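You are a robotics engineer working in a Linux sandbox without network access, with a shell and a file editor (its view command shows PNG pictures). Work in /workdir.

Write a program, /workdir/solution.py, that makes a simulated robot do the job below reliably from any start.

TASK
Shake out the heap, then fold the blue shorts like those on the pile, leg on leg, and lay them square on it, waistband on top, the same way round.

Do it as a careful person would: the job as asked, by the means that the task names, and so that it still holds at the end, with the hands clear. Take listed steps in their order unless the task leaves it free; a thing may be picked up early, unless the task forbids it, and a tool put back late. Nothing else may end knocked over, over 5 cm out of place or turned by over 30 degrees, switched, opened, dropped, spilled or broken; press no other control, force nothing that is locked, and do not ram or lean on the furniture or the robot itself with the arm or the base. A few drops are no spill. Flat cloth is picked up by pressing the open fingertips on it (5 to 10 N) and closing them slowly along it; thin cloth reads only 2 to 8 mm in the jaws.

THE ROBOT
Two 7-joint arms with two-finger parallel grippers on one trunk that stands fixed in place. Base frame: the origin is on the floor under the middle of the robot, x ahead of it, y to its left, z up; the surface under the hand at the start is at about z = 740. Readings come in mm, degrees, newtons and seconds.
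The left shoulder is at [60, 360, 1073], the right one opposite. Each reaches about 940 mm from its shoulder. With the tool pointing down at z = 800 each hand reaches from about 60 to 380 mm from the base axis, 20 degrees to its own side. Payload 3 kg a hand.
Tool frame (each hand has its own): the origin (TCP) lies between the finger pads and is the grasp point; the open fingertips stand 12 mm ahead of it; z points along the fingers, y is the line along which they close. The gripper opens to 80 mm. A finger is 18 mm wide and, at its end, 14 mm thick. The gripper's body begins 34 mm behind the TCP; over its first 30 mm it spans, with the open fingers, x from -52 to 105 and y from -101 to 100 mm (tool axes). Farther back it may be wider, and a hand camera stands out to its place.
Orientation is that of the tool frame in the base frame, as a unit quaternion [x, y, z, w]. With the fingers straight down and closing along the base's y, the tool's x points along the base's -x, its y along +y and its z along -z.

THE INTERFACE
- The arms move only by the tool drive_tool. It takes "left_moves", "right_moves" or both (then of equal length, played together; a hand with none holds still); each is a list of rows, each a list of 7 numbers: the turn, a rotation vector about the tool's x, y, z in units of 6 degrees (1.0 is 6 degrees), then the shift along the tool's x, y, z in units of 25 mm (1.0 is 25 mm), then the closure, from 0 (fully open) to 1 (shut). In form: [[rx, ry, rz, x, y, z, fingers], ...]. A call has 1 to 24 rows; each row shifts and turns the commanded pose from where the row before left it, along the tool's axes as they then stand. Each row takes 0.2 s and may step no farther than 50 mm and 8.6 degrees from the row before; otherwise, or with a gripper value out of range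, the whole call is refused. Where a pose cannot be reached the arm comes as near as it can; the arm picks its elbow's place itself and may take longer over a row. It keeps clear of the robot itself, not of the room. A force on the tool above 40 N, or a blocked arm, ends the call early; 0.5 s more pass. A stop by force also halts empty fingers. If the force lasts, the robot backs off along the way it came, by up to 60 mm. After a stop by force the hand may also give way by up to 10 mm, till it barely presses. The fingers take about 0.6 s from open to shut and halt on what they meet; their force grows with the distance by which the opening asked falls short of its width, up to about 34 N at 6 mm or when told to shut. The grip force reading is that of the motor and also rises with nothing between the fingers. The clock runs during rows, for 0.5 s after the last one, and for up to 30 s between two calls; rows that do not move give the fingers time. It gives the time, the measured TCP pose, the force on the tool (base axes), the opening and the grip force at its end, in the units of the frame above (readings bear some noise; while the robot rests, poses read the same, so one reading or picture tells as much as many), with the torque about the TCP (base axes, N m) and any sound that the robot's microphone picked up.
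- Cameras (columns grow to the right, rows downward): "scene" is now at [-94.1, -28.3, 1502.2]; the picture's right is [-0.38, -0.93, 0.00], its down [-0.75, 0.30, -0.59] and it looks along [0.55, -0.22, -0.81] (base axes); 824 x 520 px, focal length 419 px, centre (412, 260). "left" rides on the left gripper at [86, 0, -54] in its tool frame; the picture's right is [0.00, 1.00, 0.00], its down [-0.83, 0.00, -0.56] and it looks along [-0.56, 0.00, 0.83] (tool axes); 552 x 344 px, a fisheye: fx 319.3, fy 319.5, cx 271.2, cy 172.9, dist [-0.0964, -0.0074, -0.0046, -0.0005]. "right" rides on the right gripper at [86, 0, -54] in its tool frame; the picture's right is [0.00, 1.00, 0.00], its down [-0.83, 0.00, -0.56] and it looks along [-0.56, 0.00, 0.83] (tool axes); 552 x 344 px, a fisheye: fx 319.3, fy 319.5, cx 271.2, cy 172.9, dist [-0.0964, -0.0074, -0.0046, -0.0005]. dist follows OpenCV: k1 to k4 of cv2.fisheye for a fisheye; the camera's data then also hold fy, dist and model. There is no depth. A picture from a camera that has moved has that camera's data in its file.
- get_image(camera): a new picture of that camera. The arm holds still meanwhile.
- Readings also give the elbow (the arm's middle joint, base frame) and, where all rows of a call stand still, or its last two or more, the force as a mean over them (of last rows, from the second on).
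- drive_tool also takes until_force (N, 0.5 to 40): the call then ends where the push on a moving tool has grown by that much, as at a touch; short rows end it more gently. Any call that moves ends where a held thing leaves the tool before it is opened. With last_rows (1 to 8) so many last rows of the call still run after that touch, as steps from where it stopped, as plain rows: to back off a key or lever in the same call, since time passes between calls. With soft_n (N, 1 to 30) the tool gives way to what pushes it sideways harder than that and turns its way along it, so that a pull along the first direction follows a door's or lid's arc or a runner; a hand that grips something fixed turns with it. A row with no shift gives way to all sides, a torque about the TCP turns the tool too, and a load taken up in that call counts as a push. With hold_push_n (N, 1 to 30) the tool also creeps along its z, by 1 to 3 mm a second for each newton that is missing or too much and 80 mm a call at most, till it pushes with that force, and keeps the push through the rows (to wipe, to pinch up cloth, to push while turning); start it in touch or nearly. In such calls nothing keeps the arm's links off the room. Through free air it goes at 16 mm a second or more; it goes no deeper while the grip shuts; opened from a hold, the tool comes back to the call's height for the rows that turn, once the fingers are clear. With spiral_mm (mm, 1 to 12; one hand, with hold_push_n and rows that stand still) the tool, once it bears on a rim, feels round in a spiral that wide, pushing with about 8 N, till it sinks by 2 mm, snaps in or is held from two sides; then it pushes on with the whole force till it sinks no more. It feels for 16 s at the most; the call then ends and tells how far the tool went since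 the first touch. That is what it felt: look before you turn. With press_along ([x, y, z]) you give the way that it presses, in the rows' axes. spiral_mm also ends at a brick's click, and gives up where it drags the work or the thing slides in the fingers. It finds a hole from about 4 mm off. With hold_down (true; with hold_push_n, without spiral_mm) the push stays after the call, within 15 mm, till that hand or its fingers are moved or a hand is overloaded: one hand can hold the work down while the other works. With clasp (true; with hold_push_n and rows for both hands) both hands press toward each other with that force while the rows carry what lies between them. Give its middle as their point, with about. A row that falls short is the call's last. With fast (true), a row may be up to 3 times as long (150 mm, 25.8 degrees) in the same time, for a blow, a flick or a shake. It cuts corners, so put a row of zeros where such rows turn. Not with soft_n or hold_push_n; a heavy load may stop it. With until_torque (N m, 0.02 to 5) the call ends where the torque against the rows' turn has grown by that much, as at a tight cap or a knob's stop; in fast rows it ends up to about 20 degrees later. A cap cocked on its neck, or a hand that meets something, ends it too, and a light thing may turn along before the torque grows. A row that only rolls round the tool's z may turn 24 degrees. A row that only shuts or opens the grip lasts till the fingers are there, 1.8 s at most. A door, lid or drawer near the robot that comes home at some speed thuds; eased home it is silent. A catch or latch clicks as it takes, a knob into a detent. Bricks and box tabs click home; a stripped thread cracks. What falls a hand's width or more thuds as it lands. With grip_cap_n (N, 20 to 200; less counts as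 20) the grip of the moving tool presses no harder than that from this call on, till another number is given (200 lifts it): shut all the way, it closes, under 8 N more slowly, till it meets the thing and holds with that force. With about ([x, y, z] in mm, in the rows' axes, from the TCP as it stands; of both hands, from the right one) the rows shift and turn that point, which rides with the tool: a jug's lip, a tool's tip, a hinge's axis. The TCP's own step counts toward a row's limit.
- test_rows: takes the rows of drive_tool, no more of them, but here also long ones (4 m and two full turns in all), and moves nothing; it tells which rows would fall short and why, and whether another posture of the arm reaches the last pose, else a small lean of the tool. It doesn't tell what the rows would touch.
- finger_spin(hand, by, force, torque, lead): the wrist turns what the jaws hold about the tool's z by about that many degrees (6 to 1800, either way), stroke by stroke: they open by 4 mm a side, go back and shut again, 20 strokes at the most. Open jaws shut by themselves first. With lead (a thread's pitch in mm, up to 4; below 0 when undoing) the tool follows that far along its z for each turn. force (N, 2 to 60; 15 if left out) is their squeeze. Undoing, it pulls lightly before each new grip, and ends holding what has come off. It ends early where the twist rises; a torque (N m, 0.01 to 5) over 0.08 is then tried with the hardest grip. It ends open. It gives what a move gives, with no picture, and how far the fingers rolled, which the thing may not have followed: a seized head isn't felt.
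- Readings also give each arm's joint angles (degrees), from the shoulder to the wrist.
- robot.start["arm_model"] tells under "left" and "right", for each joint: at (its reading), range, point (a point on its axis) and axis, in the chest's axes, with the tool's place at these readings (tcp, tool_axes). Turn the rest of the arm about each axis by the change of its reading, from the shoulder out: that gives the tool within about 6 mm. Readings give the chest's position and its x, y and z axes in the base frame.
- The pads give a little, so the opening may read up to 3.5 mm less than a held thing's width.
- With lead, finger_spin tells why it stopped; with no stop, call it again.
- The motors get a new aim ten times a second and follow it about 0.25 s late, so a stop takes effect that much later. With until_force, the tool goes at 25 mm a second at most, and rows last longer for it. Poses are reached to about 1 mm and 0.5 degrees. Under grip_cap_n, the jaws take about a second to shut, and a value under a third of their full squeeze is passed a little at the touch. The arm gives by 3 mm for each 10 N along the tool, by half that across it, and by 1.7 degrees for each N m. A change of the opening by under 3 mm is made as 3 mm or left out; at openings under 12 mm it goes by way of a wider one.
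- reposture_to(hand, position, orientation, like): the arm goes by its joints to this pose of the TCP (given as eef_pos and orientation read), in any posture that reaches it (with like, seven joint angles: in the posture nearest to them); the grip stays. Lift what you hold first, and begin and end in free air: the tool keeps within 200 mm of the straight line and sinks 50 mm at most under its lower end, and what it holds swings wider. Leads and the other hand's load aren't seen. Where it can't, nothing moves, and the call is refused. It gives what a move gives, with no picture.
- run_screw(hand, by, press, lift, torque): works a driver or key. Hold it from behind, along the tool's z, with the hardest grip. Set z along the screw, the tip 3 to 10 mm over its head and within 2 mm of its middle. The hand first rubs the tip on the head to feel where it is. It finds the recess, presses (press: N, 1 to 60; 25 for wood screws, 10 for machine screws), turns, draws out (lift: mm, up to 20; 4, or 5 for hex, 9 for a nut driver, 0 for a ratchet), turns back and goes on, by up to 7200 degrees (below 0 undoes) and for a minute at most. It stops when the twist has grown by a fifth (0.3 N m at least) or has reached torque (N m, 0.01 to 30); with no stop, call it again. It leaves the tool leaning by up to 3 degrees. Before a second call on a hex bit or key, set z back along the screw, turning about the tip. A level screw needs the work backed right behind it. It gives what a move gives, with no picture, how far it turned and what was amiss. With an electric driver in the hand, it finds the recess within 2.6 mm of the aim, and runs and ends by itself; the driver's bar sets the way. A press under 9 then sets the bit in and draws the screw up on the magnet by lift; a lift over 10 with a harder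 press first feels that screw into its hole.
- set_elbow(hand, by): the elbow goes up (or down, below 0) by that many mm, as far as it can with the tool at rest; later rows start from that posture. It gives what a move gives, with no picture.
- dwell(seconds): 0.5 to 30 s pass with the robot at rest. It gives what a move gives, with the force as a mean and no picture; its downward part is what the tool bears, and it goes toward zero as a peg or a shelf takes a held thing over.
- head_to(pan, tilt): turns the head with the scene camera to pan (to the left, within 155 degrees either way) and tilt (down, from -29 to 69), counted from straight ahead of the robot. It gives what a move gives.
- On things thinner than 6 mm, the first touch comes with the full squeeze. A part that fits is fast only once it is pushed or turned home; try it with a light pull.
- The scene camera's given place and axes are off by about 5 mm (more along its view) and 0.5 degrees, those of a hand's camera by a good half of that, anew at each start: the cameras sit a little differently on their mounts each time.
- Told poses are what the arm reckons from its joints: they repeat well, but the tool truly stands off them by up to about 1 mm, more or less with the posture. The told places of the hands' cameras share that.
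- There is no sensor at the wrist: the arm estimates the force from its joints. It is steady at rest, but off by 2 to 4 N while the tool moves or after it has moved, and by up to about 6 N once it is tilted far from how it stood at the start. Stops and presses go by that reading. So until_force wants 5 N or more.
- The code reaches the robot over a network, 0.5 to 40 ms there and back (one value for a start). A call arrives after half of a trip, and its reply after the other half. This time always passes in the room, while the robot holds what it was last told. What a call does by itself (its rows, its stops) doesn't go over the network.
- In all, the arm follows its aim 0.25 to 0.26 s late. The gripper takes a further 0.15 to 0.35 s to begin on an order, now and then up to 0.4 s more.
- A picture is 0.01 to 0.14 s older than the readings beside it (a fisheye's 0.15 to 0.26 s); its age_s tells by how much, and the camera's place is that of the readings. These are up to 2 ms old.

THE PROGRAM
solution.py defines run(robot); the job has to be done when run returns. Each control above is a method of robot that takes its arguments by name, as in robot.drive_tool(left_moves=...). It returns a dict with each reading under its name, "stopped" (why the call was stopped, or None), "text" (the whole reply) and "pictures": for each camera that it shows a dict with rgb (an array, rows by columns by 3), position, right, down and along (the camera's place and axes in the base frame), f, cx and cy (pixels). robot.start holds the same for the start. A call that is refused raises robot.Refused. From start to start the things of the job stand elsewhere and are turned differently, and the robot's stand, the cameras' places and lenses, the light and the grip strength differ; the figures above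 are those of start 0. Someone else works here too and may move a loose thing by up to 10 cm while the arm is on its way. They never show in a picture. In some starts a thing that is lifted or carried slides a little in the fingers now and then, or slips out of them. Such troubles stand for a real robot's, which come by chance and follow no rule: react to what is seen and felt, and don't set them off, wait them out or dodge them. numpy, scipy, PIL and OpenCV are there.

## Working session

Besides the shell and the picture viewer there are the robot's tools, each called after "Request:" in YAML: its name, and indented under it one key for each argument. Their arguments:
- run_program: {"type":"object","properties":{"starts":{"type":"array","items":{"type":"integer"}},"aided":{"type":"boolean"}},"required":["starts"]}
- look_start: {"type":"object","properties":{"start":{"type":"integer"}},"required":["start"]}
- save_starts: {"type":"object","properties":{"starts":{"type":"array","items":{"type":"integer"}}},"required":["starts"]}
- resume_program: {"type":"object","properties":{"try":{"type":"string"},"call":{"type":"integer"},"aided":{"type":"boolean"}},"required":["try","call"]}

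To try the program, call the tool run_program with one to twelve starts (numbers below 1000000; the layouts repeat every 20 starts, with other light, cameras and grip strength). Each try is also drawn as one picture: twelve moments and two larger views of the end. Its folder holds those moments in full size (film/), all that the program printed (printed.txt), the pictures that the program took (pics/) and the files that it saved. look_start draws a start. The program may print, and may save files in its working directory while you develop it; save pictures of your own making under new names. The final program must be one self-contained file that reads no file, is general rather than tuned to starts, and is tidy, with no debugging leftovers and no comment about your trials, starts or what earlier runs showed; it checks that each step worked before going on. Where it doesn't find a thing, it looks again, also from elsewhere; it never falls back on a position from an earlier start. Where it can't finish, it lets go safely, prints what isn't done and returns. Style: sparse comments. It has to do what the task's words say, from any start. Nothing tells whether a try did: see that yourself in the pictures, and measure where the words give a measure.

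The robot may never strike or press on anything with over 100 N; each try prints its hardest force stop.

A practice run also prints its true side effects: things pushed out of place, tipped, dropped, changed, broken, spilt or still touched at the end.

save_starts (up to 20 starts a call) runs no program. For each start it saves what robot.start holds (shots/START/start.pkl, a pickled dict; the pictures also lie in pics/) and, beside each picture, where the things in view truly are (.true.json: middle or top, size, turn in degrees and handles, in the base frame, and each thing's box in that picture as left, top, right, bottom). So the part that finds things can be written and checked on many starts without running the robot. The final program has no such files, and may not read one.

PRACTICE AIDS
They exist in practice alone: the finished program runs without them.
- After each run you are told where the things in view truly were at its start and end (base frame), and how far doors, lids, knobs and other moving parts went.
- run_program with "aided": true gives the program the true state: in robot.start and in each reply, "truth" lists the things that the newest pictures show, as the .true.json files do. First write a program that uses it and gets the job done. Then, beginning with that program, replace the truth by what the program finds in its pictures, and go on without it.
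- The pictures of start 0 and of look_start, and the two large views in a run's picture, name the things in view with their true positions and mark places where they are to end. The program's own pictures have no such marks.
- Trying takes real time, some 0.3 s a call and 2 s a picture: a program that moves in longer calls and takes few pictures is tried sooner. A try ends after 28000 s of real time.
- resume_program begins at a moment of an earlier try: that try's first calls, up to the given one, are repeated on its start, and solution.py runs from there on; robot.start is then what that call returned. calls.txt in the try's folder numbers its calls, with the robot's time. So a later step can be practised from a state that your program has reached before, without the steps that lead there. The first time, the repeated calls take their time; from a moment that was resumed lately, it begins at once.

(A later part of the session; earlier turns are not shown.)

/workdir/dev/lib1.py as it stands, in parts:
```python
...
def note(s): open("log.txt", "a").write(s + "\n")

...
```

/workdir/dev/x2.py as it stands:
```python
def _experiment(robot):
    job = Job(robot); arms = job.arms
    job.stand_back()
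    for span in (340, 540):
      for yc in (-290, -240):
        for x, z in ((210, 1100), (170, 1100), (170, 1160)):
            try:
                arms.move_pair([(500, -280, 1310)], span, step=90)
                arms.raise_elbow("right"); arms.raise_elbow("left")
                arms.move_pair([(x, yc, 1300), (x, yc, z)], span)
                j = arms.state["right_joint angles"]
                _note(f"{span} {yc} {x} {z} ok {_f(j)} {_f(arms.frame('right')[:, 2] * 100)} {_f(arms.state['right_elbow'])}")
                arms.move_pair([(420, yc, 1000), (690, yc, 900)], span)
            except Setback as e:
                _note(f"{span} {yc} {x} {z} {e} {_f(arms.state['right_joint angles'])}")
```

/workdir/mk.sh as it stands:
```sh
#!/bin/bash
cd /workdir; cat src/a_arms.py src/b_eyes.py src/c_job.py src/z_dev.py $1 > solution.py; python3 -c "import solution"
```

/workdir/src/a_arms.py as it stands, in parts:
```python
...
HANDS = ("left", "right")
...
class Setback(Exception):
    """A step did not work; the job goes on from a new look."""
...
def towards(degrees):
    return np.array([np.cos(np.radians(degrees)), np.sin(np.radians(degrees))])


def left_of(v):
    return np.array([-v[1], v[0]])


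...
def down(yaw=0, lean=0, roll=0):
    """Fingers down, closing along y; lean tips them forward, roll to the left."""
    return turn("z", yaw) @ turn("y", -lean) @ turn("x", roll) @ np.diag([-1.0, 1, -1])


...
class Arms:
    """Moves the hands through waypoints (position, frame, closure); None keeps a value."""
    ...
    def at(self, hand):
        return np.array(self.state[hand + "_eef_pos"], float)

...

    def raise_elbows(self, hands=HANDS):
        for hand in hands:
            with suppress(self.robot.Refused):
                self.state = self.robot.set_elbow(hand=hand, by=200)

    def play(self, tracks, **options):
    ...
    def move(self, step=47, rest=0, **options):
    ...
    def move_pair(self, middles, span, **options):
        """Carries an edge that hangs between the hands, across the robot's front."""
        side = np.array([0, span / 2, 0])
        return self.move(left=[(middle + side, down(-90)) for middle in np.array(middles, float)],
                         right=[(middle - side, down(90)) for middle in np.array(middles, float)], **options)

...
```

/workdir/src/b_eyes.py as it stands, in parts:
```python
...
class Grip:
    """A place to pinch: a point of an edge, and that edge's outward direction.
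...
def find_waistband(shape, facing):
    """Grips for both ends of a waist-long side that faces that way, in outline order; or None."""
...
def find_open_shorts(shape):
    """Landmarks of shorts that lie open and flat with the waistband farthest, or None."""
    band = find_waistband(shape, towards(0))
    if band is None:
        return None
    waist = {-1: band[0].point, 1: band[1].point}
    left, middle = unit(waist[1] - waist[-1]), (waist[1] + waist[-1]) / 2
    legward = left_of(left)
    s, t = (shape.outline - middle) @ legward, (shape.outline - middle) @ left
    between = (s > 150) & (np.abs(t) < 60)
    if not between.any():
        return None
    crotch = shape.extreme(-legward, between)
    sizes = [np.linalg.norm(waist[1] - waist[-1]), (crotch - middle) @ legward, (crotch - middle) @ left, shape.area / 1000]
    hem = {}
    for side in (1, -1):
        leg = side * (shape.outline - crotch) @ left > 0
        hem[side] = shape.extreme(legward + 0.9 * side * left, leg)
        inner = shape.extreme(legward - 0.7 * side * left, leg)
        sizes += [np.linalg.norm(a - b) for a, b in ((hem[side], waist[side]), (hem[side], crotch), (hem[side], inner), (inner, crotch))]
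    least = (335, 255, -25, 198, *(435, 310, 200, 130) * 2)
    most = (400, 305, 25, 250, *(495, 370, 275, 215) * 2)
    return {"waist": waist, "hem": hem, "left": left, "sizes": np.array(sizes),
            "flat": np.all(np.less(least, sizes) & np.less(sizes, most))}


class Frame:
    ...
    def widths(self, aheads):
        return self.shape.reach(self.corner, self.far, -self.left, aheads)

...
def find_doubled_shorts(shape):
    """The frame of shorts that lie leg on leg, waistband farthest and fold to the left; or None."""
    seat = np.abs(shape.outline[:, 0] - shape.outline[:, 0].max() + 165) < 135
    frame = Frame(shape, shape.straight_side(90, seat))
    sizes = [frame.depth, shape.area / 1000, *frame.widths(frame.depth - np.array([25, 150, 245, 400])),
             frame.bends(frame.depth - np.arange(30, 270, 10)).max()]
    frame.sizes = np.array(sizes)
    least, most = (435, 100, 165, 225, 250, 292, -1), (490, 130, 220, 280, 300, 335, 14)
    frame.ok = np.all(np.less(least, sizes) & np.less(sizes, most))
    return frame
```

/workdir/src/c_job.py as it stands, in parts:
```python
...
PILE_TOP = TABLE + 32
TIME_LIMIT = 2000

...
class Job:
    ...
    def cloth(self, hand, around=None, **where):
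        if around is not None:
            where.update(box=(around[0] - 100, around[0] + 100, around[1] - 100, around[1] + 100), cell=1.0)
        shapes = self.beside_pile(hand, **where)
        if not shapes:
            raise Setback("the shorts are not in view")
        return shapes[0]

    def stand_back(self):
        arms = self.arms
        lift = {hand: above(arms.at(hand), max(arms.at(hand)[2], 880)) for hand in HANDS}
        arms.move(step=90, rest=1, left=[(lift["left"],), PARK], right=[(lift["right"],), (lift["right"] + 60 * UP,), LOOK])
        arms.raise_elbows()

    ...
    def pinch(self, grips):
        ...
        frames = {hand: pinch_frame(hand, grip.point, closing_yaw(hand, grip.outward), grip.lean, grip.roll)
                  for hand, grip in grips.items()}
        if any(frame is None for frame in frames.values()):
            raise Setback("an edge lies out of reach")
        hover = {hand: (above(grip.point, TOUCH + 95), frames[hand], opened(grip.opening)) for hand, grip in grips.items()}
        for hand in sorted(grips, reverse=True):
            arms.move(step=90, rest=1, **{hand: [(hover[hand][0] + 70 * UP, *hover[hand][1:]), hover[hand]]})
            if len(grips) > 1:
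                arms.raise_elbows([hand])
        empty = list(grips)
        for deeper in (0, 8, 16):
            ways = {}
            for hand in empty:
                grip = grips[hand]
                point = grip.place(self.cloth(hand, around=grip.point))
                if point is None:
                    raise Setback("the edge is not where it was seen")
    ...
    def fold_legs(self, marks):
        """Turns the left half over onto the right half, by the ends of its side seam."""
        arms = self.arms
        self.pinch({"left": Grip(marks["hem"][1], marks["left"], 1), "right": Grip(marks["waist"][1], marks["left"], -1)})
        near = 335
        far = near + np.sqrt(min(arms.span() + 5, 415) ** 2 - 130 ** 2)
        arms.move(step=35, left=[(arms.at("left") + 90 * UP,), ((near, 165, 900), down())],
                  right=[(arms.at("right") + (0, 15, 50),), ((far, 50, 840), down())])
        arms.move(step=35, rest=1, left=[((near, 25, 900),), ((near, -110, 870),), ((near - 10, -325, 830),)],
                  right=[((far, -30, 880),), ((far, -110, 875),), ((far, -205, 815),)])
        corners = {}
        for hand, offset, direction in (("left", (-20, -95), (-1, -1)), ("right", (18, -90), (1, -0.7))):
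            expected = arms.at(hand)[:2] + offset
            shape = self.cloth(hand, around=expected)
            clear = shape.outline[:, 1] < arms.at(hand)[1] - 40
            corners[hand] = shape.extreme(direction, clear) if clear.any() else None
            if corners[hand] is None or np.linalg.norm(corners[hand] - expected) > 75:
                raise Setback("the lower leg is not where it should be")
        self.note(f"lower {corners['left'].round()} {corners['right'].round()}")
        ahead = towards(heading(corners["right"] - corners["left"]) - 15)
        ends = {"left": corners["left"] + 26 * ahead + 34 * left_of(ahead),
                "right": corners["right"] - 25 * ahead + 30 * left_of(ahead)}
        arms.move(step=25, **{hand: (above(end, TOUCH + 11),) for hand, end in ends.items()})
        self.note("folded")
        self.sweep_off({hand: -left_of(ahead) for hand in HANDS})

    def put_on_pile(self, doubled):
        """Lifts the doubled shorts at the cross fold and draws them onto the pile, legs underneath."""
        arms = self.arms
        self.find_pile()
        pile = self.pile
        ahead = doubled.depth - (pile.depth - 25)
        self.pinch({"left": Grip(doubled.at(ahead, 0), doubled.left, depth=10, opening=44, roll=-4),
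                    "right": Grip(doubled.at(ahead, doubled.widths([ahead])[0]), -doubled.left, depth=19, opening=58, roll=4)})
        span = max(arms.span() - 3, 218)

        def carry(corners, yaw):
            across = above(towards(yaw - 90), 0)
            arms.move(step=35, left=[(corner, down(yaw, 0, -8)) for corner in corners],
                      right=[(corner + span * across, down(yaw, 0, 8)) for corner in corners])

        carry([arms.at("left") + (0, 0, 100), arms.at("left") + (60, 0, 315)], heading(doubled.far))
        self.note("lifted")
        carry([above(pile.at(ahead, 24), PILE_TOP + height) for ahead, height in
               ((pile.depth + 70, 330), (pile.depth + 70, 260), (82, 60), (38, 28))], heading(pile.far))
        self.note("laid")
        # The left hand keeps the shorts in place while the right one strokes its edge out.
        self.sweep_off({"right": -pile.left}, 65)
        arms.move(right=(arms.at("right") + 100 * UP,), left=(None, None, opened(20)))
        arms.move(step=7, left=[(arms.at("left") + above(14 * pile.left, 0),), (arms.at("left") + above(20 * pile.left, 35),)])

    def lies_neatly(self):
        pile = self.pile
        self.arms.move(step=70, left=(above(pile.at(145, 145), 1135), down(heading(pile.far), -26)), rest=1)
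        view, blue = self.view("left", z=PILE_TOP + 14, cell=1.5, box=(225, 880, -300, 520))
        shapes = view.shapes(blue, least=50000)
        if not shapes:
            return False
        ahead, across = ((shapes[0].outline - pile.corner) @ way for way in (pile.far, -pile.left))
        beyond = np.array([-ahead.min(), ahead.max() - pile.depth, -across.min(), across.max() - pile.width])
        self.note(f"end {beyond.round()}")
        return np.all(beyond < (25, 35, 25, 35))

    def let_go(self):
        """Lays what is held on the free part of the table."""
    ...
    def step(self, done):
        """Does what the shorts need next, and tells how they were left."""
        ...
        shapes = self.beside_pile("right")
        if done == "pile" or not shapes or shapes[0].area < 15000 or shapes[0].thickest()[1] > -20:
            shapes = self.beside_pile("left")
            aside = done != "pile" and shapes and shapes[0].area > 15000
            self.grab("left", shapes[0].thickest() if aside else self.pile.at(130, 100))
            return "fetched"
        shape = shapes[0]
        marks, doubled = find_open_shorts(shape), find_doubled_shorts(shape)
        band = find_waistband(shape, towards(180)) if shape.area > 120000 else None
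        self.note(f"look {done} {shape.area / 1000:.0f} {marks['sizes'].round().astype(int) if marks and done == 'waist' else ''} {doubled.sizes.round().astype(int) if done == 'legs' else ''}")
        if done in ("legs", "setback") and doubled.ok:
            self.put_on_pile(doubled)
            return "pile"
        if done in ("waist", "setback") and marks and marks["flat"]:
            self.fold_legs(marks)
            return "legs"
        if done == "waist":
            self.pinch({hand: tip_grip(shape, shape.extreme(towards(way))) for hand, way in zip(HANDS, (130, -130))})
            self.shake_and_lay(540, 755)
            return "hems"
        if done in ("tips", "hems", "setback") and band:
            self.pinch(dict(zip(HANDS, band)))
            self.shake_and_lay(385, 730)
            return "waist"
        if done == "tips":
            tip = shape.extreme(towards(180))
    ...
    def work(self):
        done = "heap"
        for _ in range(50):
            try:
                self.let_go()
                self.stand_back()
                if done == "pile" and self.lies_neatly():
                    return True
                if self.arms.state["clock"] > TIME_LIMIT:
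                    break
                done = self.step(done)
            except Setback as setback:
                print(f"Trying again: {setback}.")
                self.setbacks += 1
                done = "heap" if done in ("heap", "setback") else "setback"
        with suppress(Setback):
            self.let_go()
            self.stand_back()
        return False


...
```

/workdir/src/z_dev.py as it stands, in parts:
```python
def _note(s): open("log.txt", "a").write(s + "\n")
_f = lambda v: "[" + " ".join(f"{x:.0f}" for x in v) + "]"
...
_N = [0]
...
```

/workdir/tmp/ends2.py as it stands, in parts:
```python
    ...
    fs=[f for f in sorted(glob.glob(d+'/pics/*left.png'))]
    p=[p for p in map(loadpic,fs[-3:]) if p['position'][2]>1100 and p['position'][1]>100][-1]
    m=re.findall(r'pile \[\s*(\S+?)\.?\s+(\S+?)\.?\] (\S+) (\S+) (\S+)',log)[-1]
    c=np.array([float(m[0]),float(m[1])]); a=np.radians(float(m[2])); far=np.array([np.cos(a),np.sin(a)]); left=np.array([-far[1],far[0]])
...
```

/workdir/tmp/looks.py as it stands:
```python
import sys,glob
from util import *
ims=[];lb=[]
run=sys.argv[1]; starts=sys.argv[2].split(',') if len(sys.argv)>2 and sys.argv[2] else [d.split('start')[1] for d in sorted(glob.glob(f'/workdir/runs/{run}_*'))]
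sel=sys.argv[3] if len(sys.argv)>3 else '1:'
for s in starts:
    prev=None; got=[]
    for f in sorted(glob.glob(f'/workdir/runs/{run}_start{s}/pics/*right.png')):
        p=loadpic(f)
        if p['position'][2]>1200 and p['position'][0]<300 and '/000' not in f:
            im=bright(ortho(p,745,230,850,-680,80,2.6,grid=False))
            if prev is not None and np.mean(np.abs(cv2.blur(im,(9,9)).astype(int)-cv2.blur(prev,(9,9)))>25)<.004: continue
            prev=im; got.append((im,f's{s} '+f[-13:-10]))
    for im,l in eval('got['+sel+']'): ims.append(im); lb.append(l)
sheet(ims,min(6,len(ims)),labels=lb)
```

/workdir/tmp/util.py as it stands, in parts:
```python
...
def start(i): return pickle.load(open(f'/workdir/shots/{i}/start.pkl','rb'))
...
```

View /workdir/tmp/o.png

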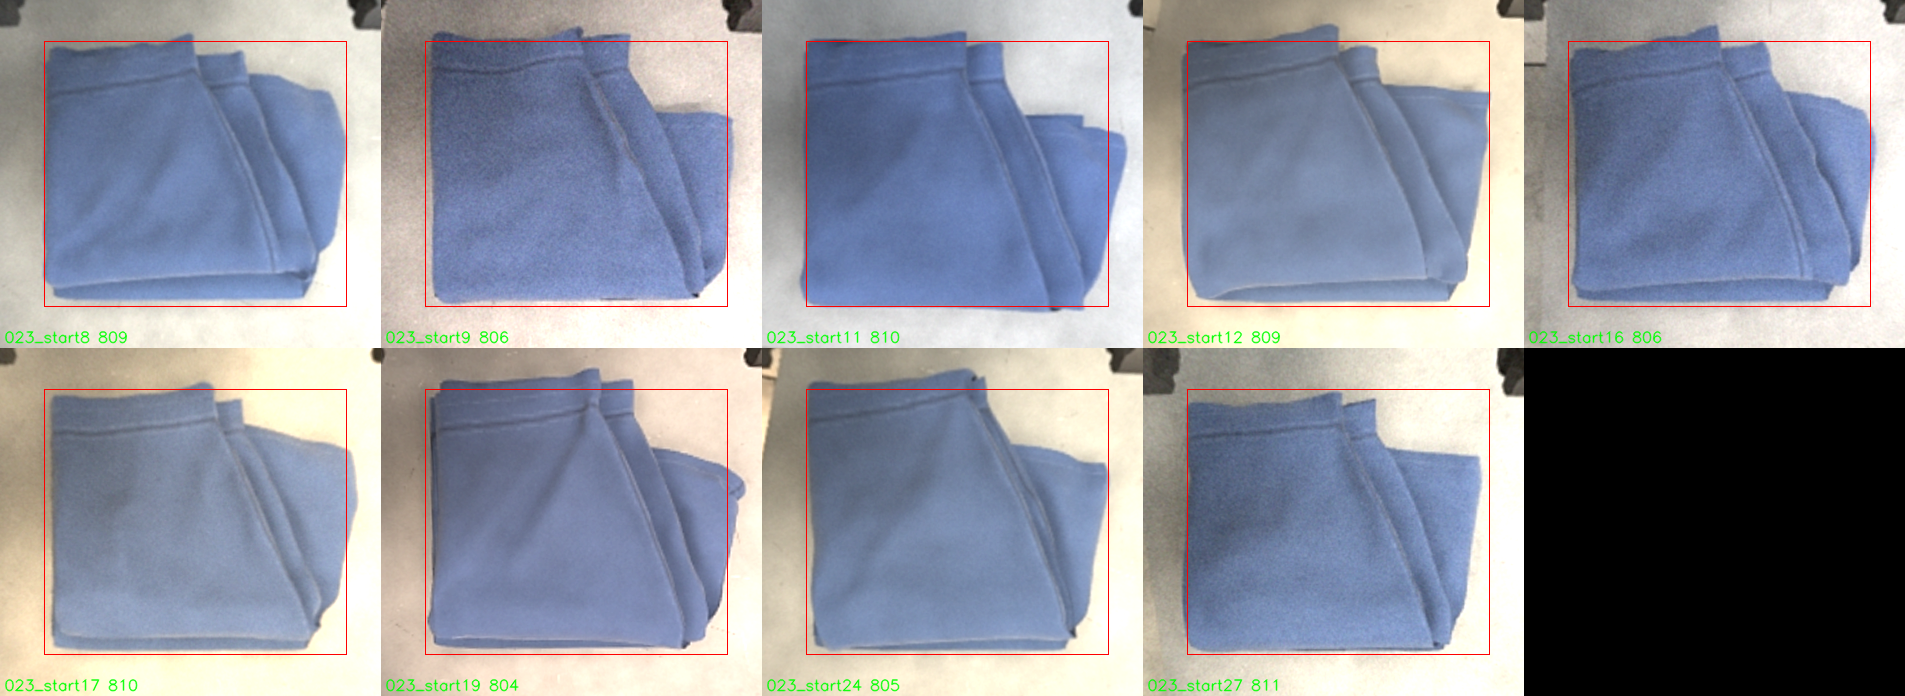

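```bash
cd /workdir/tmp; cat > offs.py <<'E'
import sys,glob,re,numpy as np
for d in sorted(glob.glob(f'/workdir/runs/{sys.argv[1]}_*'),key=lambda d:int(d.split('start')[1])):
    out=[];up=None
    for l in open(d+'/log.txt'):
        if '|' not in l: continue
        c=np.array([[float(x) for x in m.split()] for m in re.findall(r'\[([^\]]*)\]',l.split('|')[1])])
        if l.startswith('look waist'): up=0 if c[0,1]>c[1,1] else 1; out=[]
        t=l.split()[0]
        if up is not None and (t in('folded','laid','end') or l.startswith('look legs') or (t=='tug' and len(out)==2)):
            s=1 if up==0 else -1
            h=s*(c[0]-c[1]); w=s*(c[3]-c[2])
            out.append(f'{t} h({h[0]:.0f},{h[1]:.0f}) w({w[0]:.0f},{w[1]:.0f})')
    if out: print(d.split('_')[-1][5:],' | '.join(out[:5]))
E
python3 offs.py 023; grep -h "note" ../runs/023_start{6,18}/log.txt | grep -v "as was asked" | cut -c1-220; grep -B1 -A1 "passed its limit" ../runs/023_start6/log.txt | cut -c1-130;  grep SETBACK ../runs/023_start18/log.txt | cut -c1-200; python3 looks.py 023 6,15,18,24 '1:7'
```

```text
6 folded h(13,73) w(6,15) | look h(13,76) w(5,-28) | tug h(168,-175) w(205,-211)
8 folded h(5,31) w(9,23) | look h(7,14) w(8,22) | tug h(9,21) w(4,28) | laid h(17,42) w(19,53) | end h(19,39) w(19,53)
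9 folded h(7,38) w(-16,40) | look h(11,18) w(-12,24) | tug h(10,22) w(-14,26) | laid h(-31,16) w(-11,49) | end h(-31,15) w(-11,51)
11 folded h(7,37) w(3,16) | look h(7,32) w(3,1) | tug h(6,33) w(4,1) | laid h(-20,32) w(7,38) | end h(-20,31) w(8,38)
12 folded h(2,36) w(3,19) | look h(4,26) w(-3,-15) | tug h(4,35) w(-8,-8) | laid h(-2,40) w(14,50) | end h(-2,39) w(15,50)
15 folded h(12,29) w(-4,28) | look h(18,0) w(-6,11) | tug h(32,-43) w(50,20)
16 folded h(9,31) w(-0,26) | look h(7,33) w(3,20) | tug h(7,42) w(-0,23) | laid h(27,46) w(13,50) | end h(26,46) w(13,51)
17 folded h(9,43) w(-2,27) | look h(6,21) w(0,15) | tug h(8,20) w(-2,15) | laid h(-13,17) w(10,32) | end h(-12,16) w(9,35)
19 folded h(-7,42) w(-1,24) | look h(-8,38) w(2,8) | tug h(-9,37) w(-1,10) | laid h(-6,36) w(7,34) | end h(-6,38) w(7,35)
24 folded h(13,40) w(12,20) | look h(8,30) w(7,3) | tug h(7,29) w(4,3) | laid h(-35,18) w(7,12) | end h(-35,17) w(6,12)
27 folded h(9,32) w(-5,37) | look h(10,19) w(-2,22) | tug h(9,24) w(-3,23) | laid h(-13,24) w(13,44) | end h(-14,23) w(12,46)
   note t=319.4 ['stopped in row 3 (right hand): the force on the tool passed its limit at 40 N (the readings are from after the stop); the commanded pose is now the measured one']
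   note t=218.3 ['left hand out of reach, approached as far as the arm can: row 1 (row 1: the arm would meet the other arm; short by 19.0 mm and 0.0 degrees)', 'the right upper arm leant on something, up to 9 N', 'stoppe
   note t=294.3 ['left hand out of reach, approached as far as the arm can: row 1 (row 1: the arm would meet the other arm; short by 20.0 mm and 0.0 degrees)', 'the right upper arm leant on something, up to 4 N']
   note t=297.5 ['left hand out of reach, approached as far as the arm can: row 1 (row 1: the arm would meet the other arm; short by 36.0 mm and 0.0 degrees)']
pinch t=318 n=169 L[785 -19 776] w2.5 F[0 -1 0] R[320 -368 755] w53.9 F[1 -1 9] | [317 -381 754] [741 11 746] [544 -345 791] [700 
   note t=319.4 ['stopped in row 3 (right hand): the force on the tool passed its limit at 40 N (the readings are from after the s
pinch t=319 n=170 L[785 -19 776] w2.5 F[-1 -1 0] R[320 -368 755] w21.8 F[1 -0 3] | [319 -376 754] [741 11 746] [544 -345 791] [700
SETBACK the cloth slipped from the left hand goal [185 -21 1110] [185 -559 1110] t=218 n=113 L[184 -19 1302] w0.7 F[-0 1 -1] R[185 -559 1301] w2.8 F[-1 -0 -1] | [179 -839 851] [129 -673 1085] [89 -756
SETBACK the left hand fell short goal [185 -21 1110] [185 -559 1110] t=294 n=151 L[184 -20 1282] w3.1 F[2 -2 -4] R[185 -558 1261] w1.8 F[-0 4 1] | [184 -30 1283] [235 -526 1054] [206 -505 1102] [251 -
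SETBACK the left hand fell short goal [620 -35 830] [620 -565 830] t=298 n=155 L[191 -20 1282] w3.1 F[1 -0 -2] R[227 -559 1260] w1.8 F[-1 3 -2] | [191 -30 1283] [309 -517 1057] [253 -501 1096] [247 -2
```

View /workdir/tmp/o.png

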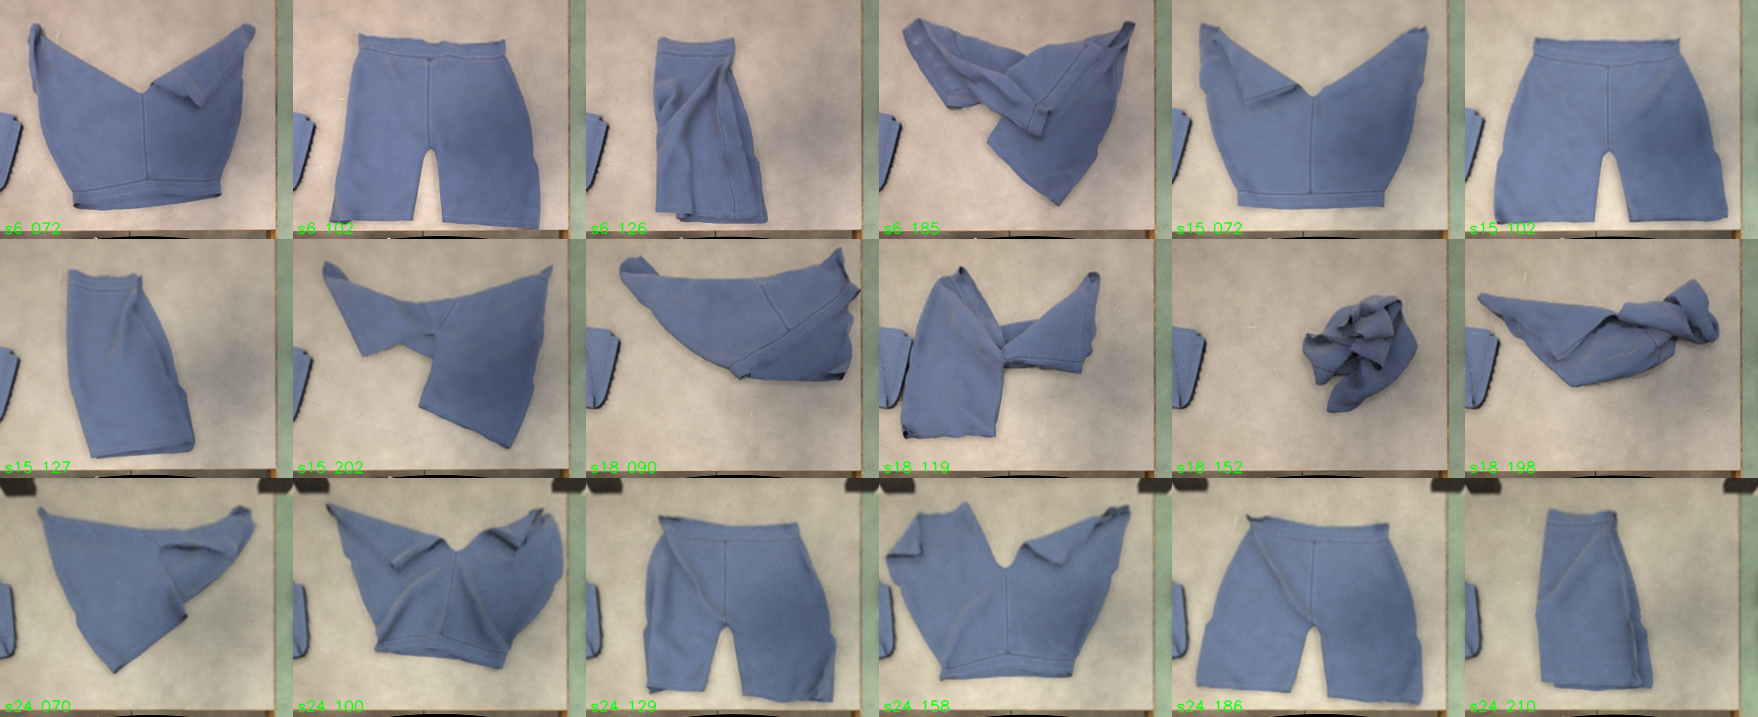

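```bash
cd /workdir/runs/023_start18; ls film; grep -E "n=(11[0-9]|14[0-9]|15[0-5]) " log.txt | cut -c1-210; grep "leant" log.txt | cut -c150-420; sed -n 105,116p calls.txt | tr '\n' ';'; sed -n 143,156p calls.txt | tr '\n' ';'; cd film; python3 -c "
import cv2,glob,numpy as np
fs=sorted(glob.glob('*.png'))[5:11]
ims=[cv2.resize(cv2.imread(f),(618,390)) for f in fs]
cv2.imwrite('/workdir/tmp/o.png',np.vstack([np.hstack(ims[:3]),np.hstack(ims[3:])]))"
```

```text
00_0s.png
01_18s.png
02_46s.png
03_67s.png
04_94s.png
05_113s.png
06_146s.png
07_175s.png
08_223s.png
09_264s.png
10_330s.png
11_386s.png
SETBACK the cloth slipped from the left hand goal [185 -21 1110] [185 -559 1110] t=218 n=113 L[184 -19 1302] w0.7 F[-0 1 -1] R[185 -559 1301] w2.8 F[-1 -0 -1] | [179 -839 851] [129 -673 1085] [89 -756 876] [111
pinch t=270 n=141 L[432 -205 754] w53.5 F[-1 2 9] R[760 -550 951] w1.8 F[-1 3 -1] | [423 -213 750] [612 -499 742] [660 -540 801] [521 -233 784] o0.26 top948 R=w1+181
pinch t=276 n=142 L[433 -206 754] w3.5 F[0 0 8] R[760 -550 951] w1.8 F[-1 3 -1] | [430 -216 754] [608 -500 742] [657 -540 803] [521 -232 783] o0.27 top948 L=h0+11 R=w1+180
tug t=278 n=143 L[430 -204 773] w3.1 F[-0 1 0] R[760 -550 950] w1.8 F[-0 2 -1] | [428 -214 773] [608 -500 742] [657 -541 802] [517 -231 783] o0.27 top948 L=h0+10 R=w1+181
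span 539 t=286 n=146 L[499 -10 1311] w3.1 F[0 -0 -2] R[501 -549 1310] w1.8 F[-0 2 -1] | [499 -20 1311] [563 -413 1117] [543 -440 1161] [554 -251 937] o0.18 top1325 L=h0+10 R=w1+189
SETBACK the left hand fell short goal [185 -21 1110] [185 -559 1110] t=294 n=151 L[184 -20 1282] w3.1 F[2 -2 -4] R[185 -558 1261] w1.8 F[-0 4 1] | [184 -30 1283] [235 -526 1054] [206 -505 1102] [251 -250 899] o
SETBACK the left hand fell short goal [620 -35 830] [620 -565 830] t=298 n=155 L[191 -20 1282] w3.1 F[1 -0 -2] R[227 -559 1260] w1.8 F[-1 3 -2] | [191 -30 1283] [309 -517 1057] [253 -501 1096] [247 -245 898] o0
degrees)', 'the right upper arm leant on something, up to 9 N', 'stopped in row 1 (left hand): the held thing left the tool; the commanded pose is now the measured one
degrees)', 'the right upper arm leant on something, up to 4 N']
105 201.7 s drive_tool;106 202.9 s drive_tool;107 205.1 s drive_tool;108 210.4 s drive_tool;109 211.3 s set_elbow;110 212.4 s set_elbow;111 215.1 s drive_tool;112 217.0 s drive_tool;113 218.3 s drive_tool;114 219.2 s set_elbow;115 220.5 s set_elbow;116 221.2 s drive_tool;143 277.6 s drive_tool;144 278.8 s drive_tool;145 281.4 s drive_tool;146 285.7 s drive_tool;147 286.6 s set_elbow;148 287.4 s set_elbow;149 290.8 s drive_tool;150 292.8 s drive_tool;151 294.3 s drive_tool;152 295.1 s set_elbow;153 296.0 s set_elbow;154 296.8 s drive_tool;155 297.5 s drive_tool;156 298.3 s set_elbow;
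```

View /workdir/tmp/o.png

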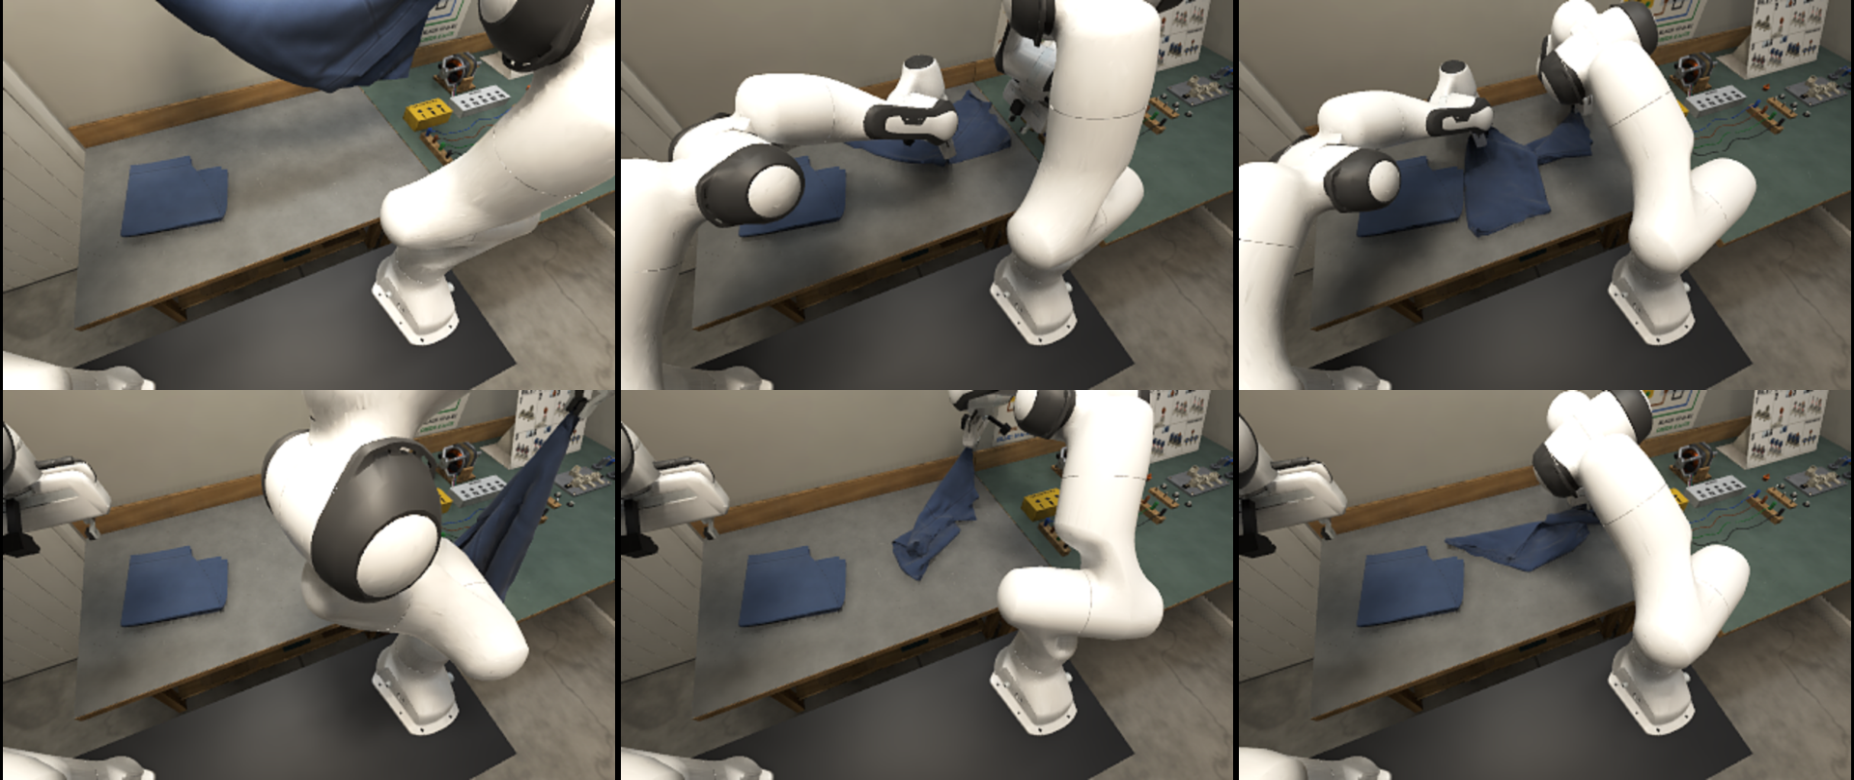

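```bash
cd /workdir; cat >> src/z_dev.py <<'E'
def _joints(arms, tag):
    r = arms.state
    _note(f"J {tag} n={_N[0]} " + " ".join(f"{h[0].upper()}{_f(r[h + '_eef_pos'])} q{_f(r[h + '_joint angles'])} e{_f(r[h + '_elbow'])}" for h in HANDS))
_pair = Arms.move_pair
def _logged_pair(self, middles, span, **kw):
    try:
        return _pair(self, middles, span, **kw)
    finally:
        _joints(self, "pair")
Arms.move_pair = _logged_pair
E
cat > dev/x6.py <<'E'

def _experiment(robot):
    job = Job(robot); arms = job.arms
    _joints(arms, "start")
    span = 539
    arms.move_pair([(500, -280, 1310)], span)
    arms.raise_elbows(); _joints(arms, "raised")
    arms.move_pair([(560, -280, 1350), (450, -280, 1280)] * 2, span, step=140)
    try:
        for p in ((350, -285, 1290), (260, -290, 1295), (185, -290, 1300), (185, -290, 1200), (185, -290, 1110)):
            arms.move_pair([p], span)
            if p[0] < 200: robot.get_image(camera="scene")
    except Setback as e:
        print(e)
E
./mk.sh dev/x6.py; python3 -c "
import pickle;s=pickle.load(open('shots/0/start.pkl','rb'));print([k for k in s]);print([j['range'] for j in s['arm_model']['right']['joints']] if 'joints' in s['arm_model']['right'] else s['arm_model']['right'])"
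```

```text
['stopped', 'text', 'clock', 'left_eef_pos', 'left_orientation', 'left_ft_force', 'left_wrist_torque', 'left_width', 'left_grip_force', 'left_joint angles', 'left_elbow', 'right_eef_pos', 'right_orientation', 'right_ft_force', 'right_wrist_torque', 'right_width', 'right_grip_force', 'right_joint angles', 'right_elbow', 'chest position', 'chest axes', 'head pan, tilt', 'pictures', 'arm_model']
{'at': [-0.89, -29.63, 1.22, 150.84, 0.59, 58.85, -0.14], 'range': [[-164.0, 164.0], [-99.0, 99.0], [-164.0, 164.0], [6.0, 174.0], [-164.0, 164.0], [-33.0, 179.0], [-209.0, 119.0]], 'point': [[60.0, -360.0, 0.0], [60.0, -360.0, 0.0], [-96.2, -357.6, 274.7], [-24.5, -356.9, 315.5], [346.7, -357.2, 187.0], [346.7, -357.2, 187.0], [434.5, -357.6, 79.9]], 'axis': [[0.0, 0.0, 1.0], [0.0156, 0.9999, 0.0], [-0.4944, 0.0077, 0.8692], [-0.003, 0.9999, -0.0106], [0.8553, -0.0029, -0.5181], [0.0023, 1.0, -0.0018], [-0.0011, -0.0018, -1.0]], 'slides': [False, False, False, False, False, False, False], 'tcp': [434.4, -357.8, -20.1], 'tool_axes': [[-1.0, -0.0001, 0.0011], [-0.0001, 1.0, -0.0018], [-0.0011, -0.0018, -1.0]]}
```

Request:
resume_program:
  try: "023_start18"
  call: 145
  aided: true

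```text
start 18: the program ran to its end; ended at 292 s after 9 calls; force stops 0; side effects: shorts is still touched; picture: runs/024_start18/film.png
truly, at the start (base frame, mm): blue work shorts middle [437.0, -156.0, 774.0], its own corners (two of the hem, then the upper outer ends) [[416.0, -112.0, 741.0], [405.0, -224.0, 741.0], [399.0, -234.0, 766.0], [399.0, -117.0, 762.0]], the middle of its top edge [438.0, -239.0, 784.0], 18% lying open; folded work shorts middle [559.0, 146.0, 764.0], turned -98.0 degrees; folded work shorts middle [550.0, 151.0, 748.0], turned -99.0 degrees
truly, at the end (base frame, mm): blue work shorts middle [214.0, -320.0, 1110.0], its own corners (two of the hem, then the upper outer ends) [[185.0, -30.0, 1281.0], [233.0, -529.0, 1059.0], [206.0, -508.0, 1106.0], [244.0, -256.0, 900.0]], the middle of its top edge [248.0, -403.0, 987.0], 17% lying open
the left hand fell short
```

```bash
cut -c1-220 /workdir/runs/024*/log.txt
```

```text
J start n=0 L[502 -39 1310] q[36 12 7 67 -2 101 -47] e[172 265 1365] R[499 -524 1310] q[112 18 -142 98 11 96 -120] e[92 -306 1393]
J pair n=1 L[499 -11 1311] q[35 7 6 74 -1 99 -49] e[153 285 1377] R[500 -549 1310] q[110 16 -142 96 10 96 -122] e[100 -322 1395]
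J raised n=3 L[499 -11 1311] q[35 7 6 74 -1 99 -49] e[153 285 1377] R[500 -549 1310] q[110 16 -142 96 10 96 -122] e[100 -322 1395]
J pair n=4 L[449 -10 1280] q[35 -3 8 91 0 91 -47] e[107 312 1393] R[449 -550 1280] q[105 28 -144 110 16 94 -131] e[83 -259 1383]
J pair n=5 L[352 -16 1289] q[43 -14 8 102 2 92 -39] e[55 349 1399] R[351 -554 1289] q[103 42 -154 119 17 99 -144] e[61 -201 1359]
J pair n=6 L[260 -20 1296] q[46 -22 12 107 4 94 -32] e[19 377 1396] R[260 -559 1295] q[94 52 -159 125 17 105 -159] e[77 -158 1329]
J pair n=7 L[185 -20 1300] q[49 -28 16 111 8 95 -26] e[-8 402 1390] R[186 -559 1300] q[85 57 -164 127 14 109 -172] e[104 -140 1310]
SETBACK the left hand fell short goal [185 -20 1200] [185 -560 1200] t=292 n=9 L[185 -19 1281] w3.1 F[-1 -2 -2] R[184 -559 1267] w1.8 F[0 2 -2] | [185 -30 1281] [231 -529 1059] [206 -509 1107] [243 -256 900] o0.17 top129
   note t=292.1 ['left hand out of reach, approached as far as the arm can: row 1 (row 1: the arm would meet the other arm; short by 14.0 mm and 0.0 degrees)']
J pair n=9 L[185 -19 1281] q[49 -29 16 115 8 92 -26] e[-11 406 1388] R[184 -559 1267] q[58 70 -154 132 26 114 -192] e[234 -150 1253]
```

```bash
cd /workdir; cat > dev/x7.py <<'E'

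def _experiment(robot):
    job = Job(robot); arms = job.arms
    job.let_go(); _joints(arms, "letgo")
    job.stand_back(); _joints(arms, "back")
    for where in (None, (520, -360, 1250)):
        if where: arms.move(step=90, right=(where,), rest=1); _joints(arms, "moved")
        try:
            arms.state = robot.reposture_to(hand="right", position=list(arms.at("right")), orientation=list(arms.state["right_orientation"]), like=[0, -30, 0, 150, 0, 60, 0])
            _joints(arms, "reposture"); _note(arms.state["text"][:300]); break
        except robot.Refused as e:
            print(e)
    job.stand_back(); _joints(arms, "back")
    arms.move(step=90, right=((430, -280, 1470), down(60))); _joints(arms, "top")
    arms.move(step=90, right=((360, -100, 1460),)); _joints(arms, "top2")
    arms.move(step=60, right=((760, -550, 950), down(45))); _joints(arms, "trail")
    arms.raise_elbows(["right"]); _joints(arms, "raised")
    arms.move(step=90, left=((450, -100, 950), down(-48)))
    arms.move_pair([(500, -280, 1310)], 540, step=70)
    arms.move_pair([(185, -290, 1300)], 540, step=70)
    arms.move_pair([(185, -290, 1110)], 540, step=70)
    arms.move_pair([(430, -290, 1010), (715, -290, 900)], 540, step=70)
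E
./mk.sh dev/x7.py
```

```text
(no output)
```

Request:
resume_program:
  try: "023_start18"
  call: 145
  aided: true

```text
start 18: the program ran to its end; ended at 326 s after 21 calls; force stops 0; side effects: none; picture: runs/025_start18/film.png
truly, at the start (base frame, mm): blue work shorts middle [437.0, -156.0, 774.0], its own corners (two of the hem, then the upper outer ends) [[416.0, -112.0, 741.0], [405.0, -224.0, 741.0], [399.0, -234.0, 766.0], [399.0, -117.0, 762.0]], the middle of its top edge [438.0, -239.0, 784.0], 18% lying open; folded work shorts middle [559.0, 146.0, 764.0], turned -98.0 degrees; folded work shorts middle [550.0, 151.0, 748.0], turned -99.0 degrees
truly, at the end (base frame, mm): blue work shorts middle [591.0, -327.0, 756.0], its own corners (two of the hem, then the upper outer ends) [[658.0, -46.0, 785.0], [491.0, -344.0, 742.0], [521.0, -418.0, 799.0], [643.0, -223.0, 763.0]], the middle of its top edge [664.0, -323.0, 783.0], 31% lying open; folded work shorts middle [559.0, 146.0, 764.0], turned -98.0 degrees; folded work shorts middle [550.0, 151.0, 748.0], turned -99.0 degrees
```

```bash
grep -v "^[lr].*:" /workdir/runs/025*/log.txt | cut -c1-200 
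```

```text
J pair n=4 L[620 -63 831] q[34 44 3 90 -3 46 -51] e[288 199 1243] R[618 -537 830] q[125 -35 -143 118 -34 38 -86] e[235 -523 1295]
J letgo n=5 L[620 -63 830] q[34 44 3 90 -3 46 -51] e[288 199 1243] R[619 -537 830] q[125 -35 -143 117 -33 39 -86] e[236 -523 1295]
J back n=8 L[391 231 1129] q[25 -34 -4 142 -1 76 22] e[-38 412 1380] R[319 -299 1249] q[158 55 -161 134 15 101 -8] e[-128 -257 1320]
J reposture n=9 L[391 231 1129] q[25 -34 -4 142 -1 76 22] e[-38 412 1380] R[319 -300 1249] q[13 -50 -0 134 0 98 13] e[-124 -402 1339]
clock: 302.7
J back n=12 L[391 230 1130] q[25 -34 -4 142 -0 76 22] e[-38 412 1380] R[320 -300 1250] q[12 -50 0 134 0 98 13] e[-124 -400 1340]
J top n=13 L[390 230 1130] q[25 -34 -4 142 -0 76 22] e[-38 412 1380] R[430 -281 1470] q[28 -13 -12 69 -2 123 -45] e[76 -370 1399]
J top2 n=14 L[390 230 1130] q[25 -34 -4 142 -0 76 22] e[-38 412 1380] R[360 -100 1459] q[34 -11 5 70 1 121 -20] e[73 -343 1399]
J trail n=15 L[390 230 1130] q[25 -34 -4 142 -0 76 22] e[-38 412 1380] R[760 -550 952] q[2 41 -24 80 17 63 -69] e[325 -382 1263]
J raised n=16 L[390 230 1130] q[25 -34 -4 142 -0 76 22] e[-38 412 1380] R[760 -551 950] q[-7 39 -11 80 8 61 -64] e[317 -408 1268]
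J pair n=18 L[499 -8 1310] q[30 6 11 76 -1 98 -49] e[151 289 1378] R[500 -550 1311] q[-10 -12 -12 96 -2 95 -112] e[70 -379 1399]
J pair n=19 L[187 -21 1301] q[44 -28 20 111 9 96 -28] e[-16 395 1389] R[186 -560 1301] q[-18 -58 -17 127 -15 109 -123] e[-161 -312 1309]
J pair n=20 L[182 -20 1110] q[46 -30 23 140 12 68 -29] e[-29 405 1384] R[184 -561 1110] q[-23 -70 -25 160 -24 89 -121] e[-203 -286 1251]
J pair n=21 L[714 -20 899] q[25 49 7 70 -6 61 -57] e[320 225 1218] R[716 -560 903] q[1 36 -22 94 16 52 -116] e[310 -385 1281]
```

```bash
cd /workdir/src && python3 - <<'E'
def sub(s,a,b):
    assert a in s,a
    return s.replace(a,b)
a=open('a_arms.py').read()
a=sub(a,'''    def raise_elbows(self, hands=HANDS):
        for hand in hands:
            with suppress(self.robot.Refused):
                self.state = self.robot.set_elbow(hand=hand, by=200)
''','''    def raise_elbow(self, hand):
        with suppress(self.robot.Refused):
            self.state = self.robot.set_elbow(hand=hand, by=200)

    def shoulder_twist(self, hand):
        return abs(self.state[hand + "_joint angles"][2])

    def unwind(self, hand):
        """Brings a twisted arm back to the posture it began in."""
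        if self.shoulder_twist(hand) > 45:
            with suppress(self.robot.Refused):
                self.state = self.robot.reposture_to(
                    hand=hand, position=self.state[hand + "_eef_pos"], orientation=self.state[hand + "_orientation"],
                    like=self.robot.start[hand + "_joint angles"])
''')
open('a_arms.py','w').write(a)
b=open('b_eyes.py').read()
b=sub(b,"least = (335, 255, -25, 198, *(435, 310, 200, 130) * 2)","least = (335, 255, -25, 205, *(435, 322, 218, 150) * 2)")
b=sub(b,"most = (400, 305, 25, 250, *(495, 370, 275, 215) * 2)","most = (400, 308, 25, 255, *(508, 372, 275, 215) * 2)")
b=sub(b,"(490, 130, 220, 280, 300, 335, 14)","(490, 134, 222, 280, 305, 345, 14)")
open('b_eyes.py','w').write(b)
c=open('c_job.py').read()
c=sub(c,'''LOOK])
        arms.raise_elbows()
''','''LOOK])
        for hand in HANDS:
            arms.unwind(hand)
''')
c=sub(c,"arms.raise_elbows([hand])","arms.raise_elbow(hand)")
c=sub(c,'arms.raise_elbows(["right"])','arms.raise_elbow("right")')
c=sub(c,'''        arms.raise_elbows()
        arms.move_pair([(560''','''        if max(map(arms.shoulder_twist, HANDS)) > 90:
            raise Setback("an arm is too twisted to come near the trunk")
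        arms.move_pair([(560''')
c=sub(c,"            arms.raise_elbows()\n","")
c=sub(c,'26 * ahead + 34 * left_of(ahead)','26 * ahead + 21 * left_of(ahead)')
c=sub(c,'25 * ahead + 30 * left_of(ahead)','25 * ahead + 25 * left_of(ahead)')
c=sub(c,'''        ahead = doubled.depth - (pile.depth - 25)
''','''        ahead = doubled.depth - (pile.depth - 19)
''')
c=sub(c,"Grip(doubled.at(ahead, doubled.widths([ahead])[0])","Grip(doubled.at(ahead + 5, doubled.widths([ahead + 5])[0])")
c=sub(c,"pile.at(ahead, 24)","pile.at(ahead, 22)")
c=sub(c,"(82, 60), (38, 28)","(70, 60), (25, 28)")
c=sub(c,"(25, 35, 25, 35)","(16, 27, 17, 28)")
c=sub(c,'''        if done == "waist":
''','''        if done == "waist" and marks and shape.area > 170000:
''')
c=sub(c,'''        band = find_waistband(shape, towards(180)) if shape.area > 120000 else None
''','''        band = find_waistband(shape, towards(180)) if shape.area > 120000 else None
        if band and abs((band[0].point + band[1].point)[1] / 2 + 290) > 110:
            band = None
''')
c=sub(c,'''                if self.arms.state["clock"] > TIME_LIMIT:''','''                if self.arms.state["clock"] > TIME_LIMIT - 400 * (done == "pile"):''')
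c=sub(c,"TIME_LIMIT = 2000","TIME_LIMIT = 1800")
open('c_job.py','w').write(c)
E
cd ..; cat > dev/lim.py <<'E'
TIME_LIMIT = 330
def _experiment(robot):
    job = Job(robot)
    job.work()
    if job.arms.at("left")[0] > 410 or abs(job.arms.at("left")[1] - 230) > 5 or "\nend " in open("log.txt").read():
        try:
            job.stand_back(); job.step("pile"); job.note("fetch"); job.let_go(); job.stand_back(); job.note(f"look fetched {job.cloth('right').area / 1000:.0f}")
        except Setback as e:
            print("fetch:", e)
E
./mk.sh dev/lim.py; python3 - <<'E'
s=open('/workdir/tmp/ends2.py').read()
s=s.replace("    p=[p for p in map(loadpic,fs[-3:]) if p['position'][2]>1100 and p['position'][1]>100][-1]\n","    ps=[p for p in map(loadpic,fs) if p['position'][2]>1190 and p['along'][2]<-.97]\n")
s=s.replace("    m=re.findall(r'pile \\[\\s*(\\S+?)\\.?\\s+(\\S+?)\\.?\\] (\\S+) (\\S+) (\\S+)',log)[-1]\n","    m=re.findall(r'pile \\[\\s*(\\S+?)\\.?\\s+(\\S+?)\\.?\\] (\\S+) (\\S+) (\\S+)',log)[-1]; p=ps[-1]\n")
s=s.replace("782","786")
open('/workdir/tmp/ends2.py','w').write(s)
E
```

```text
(no output)
```

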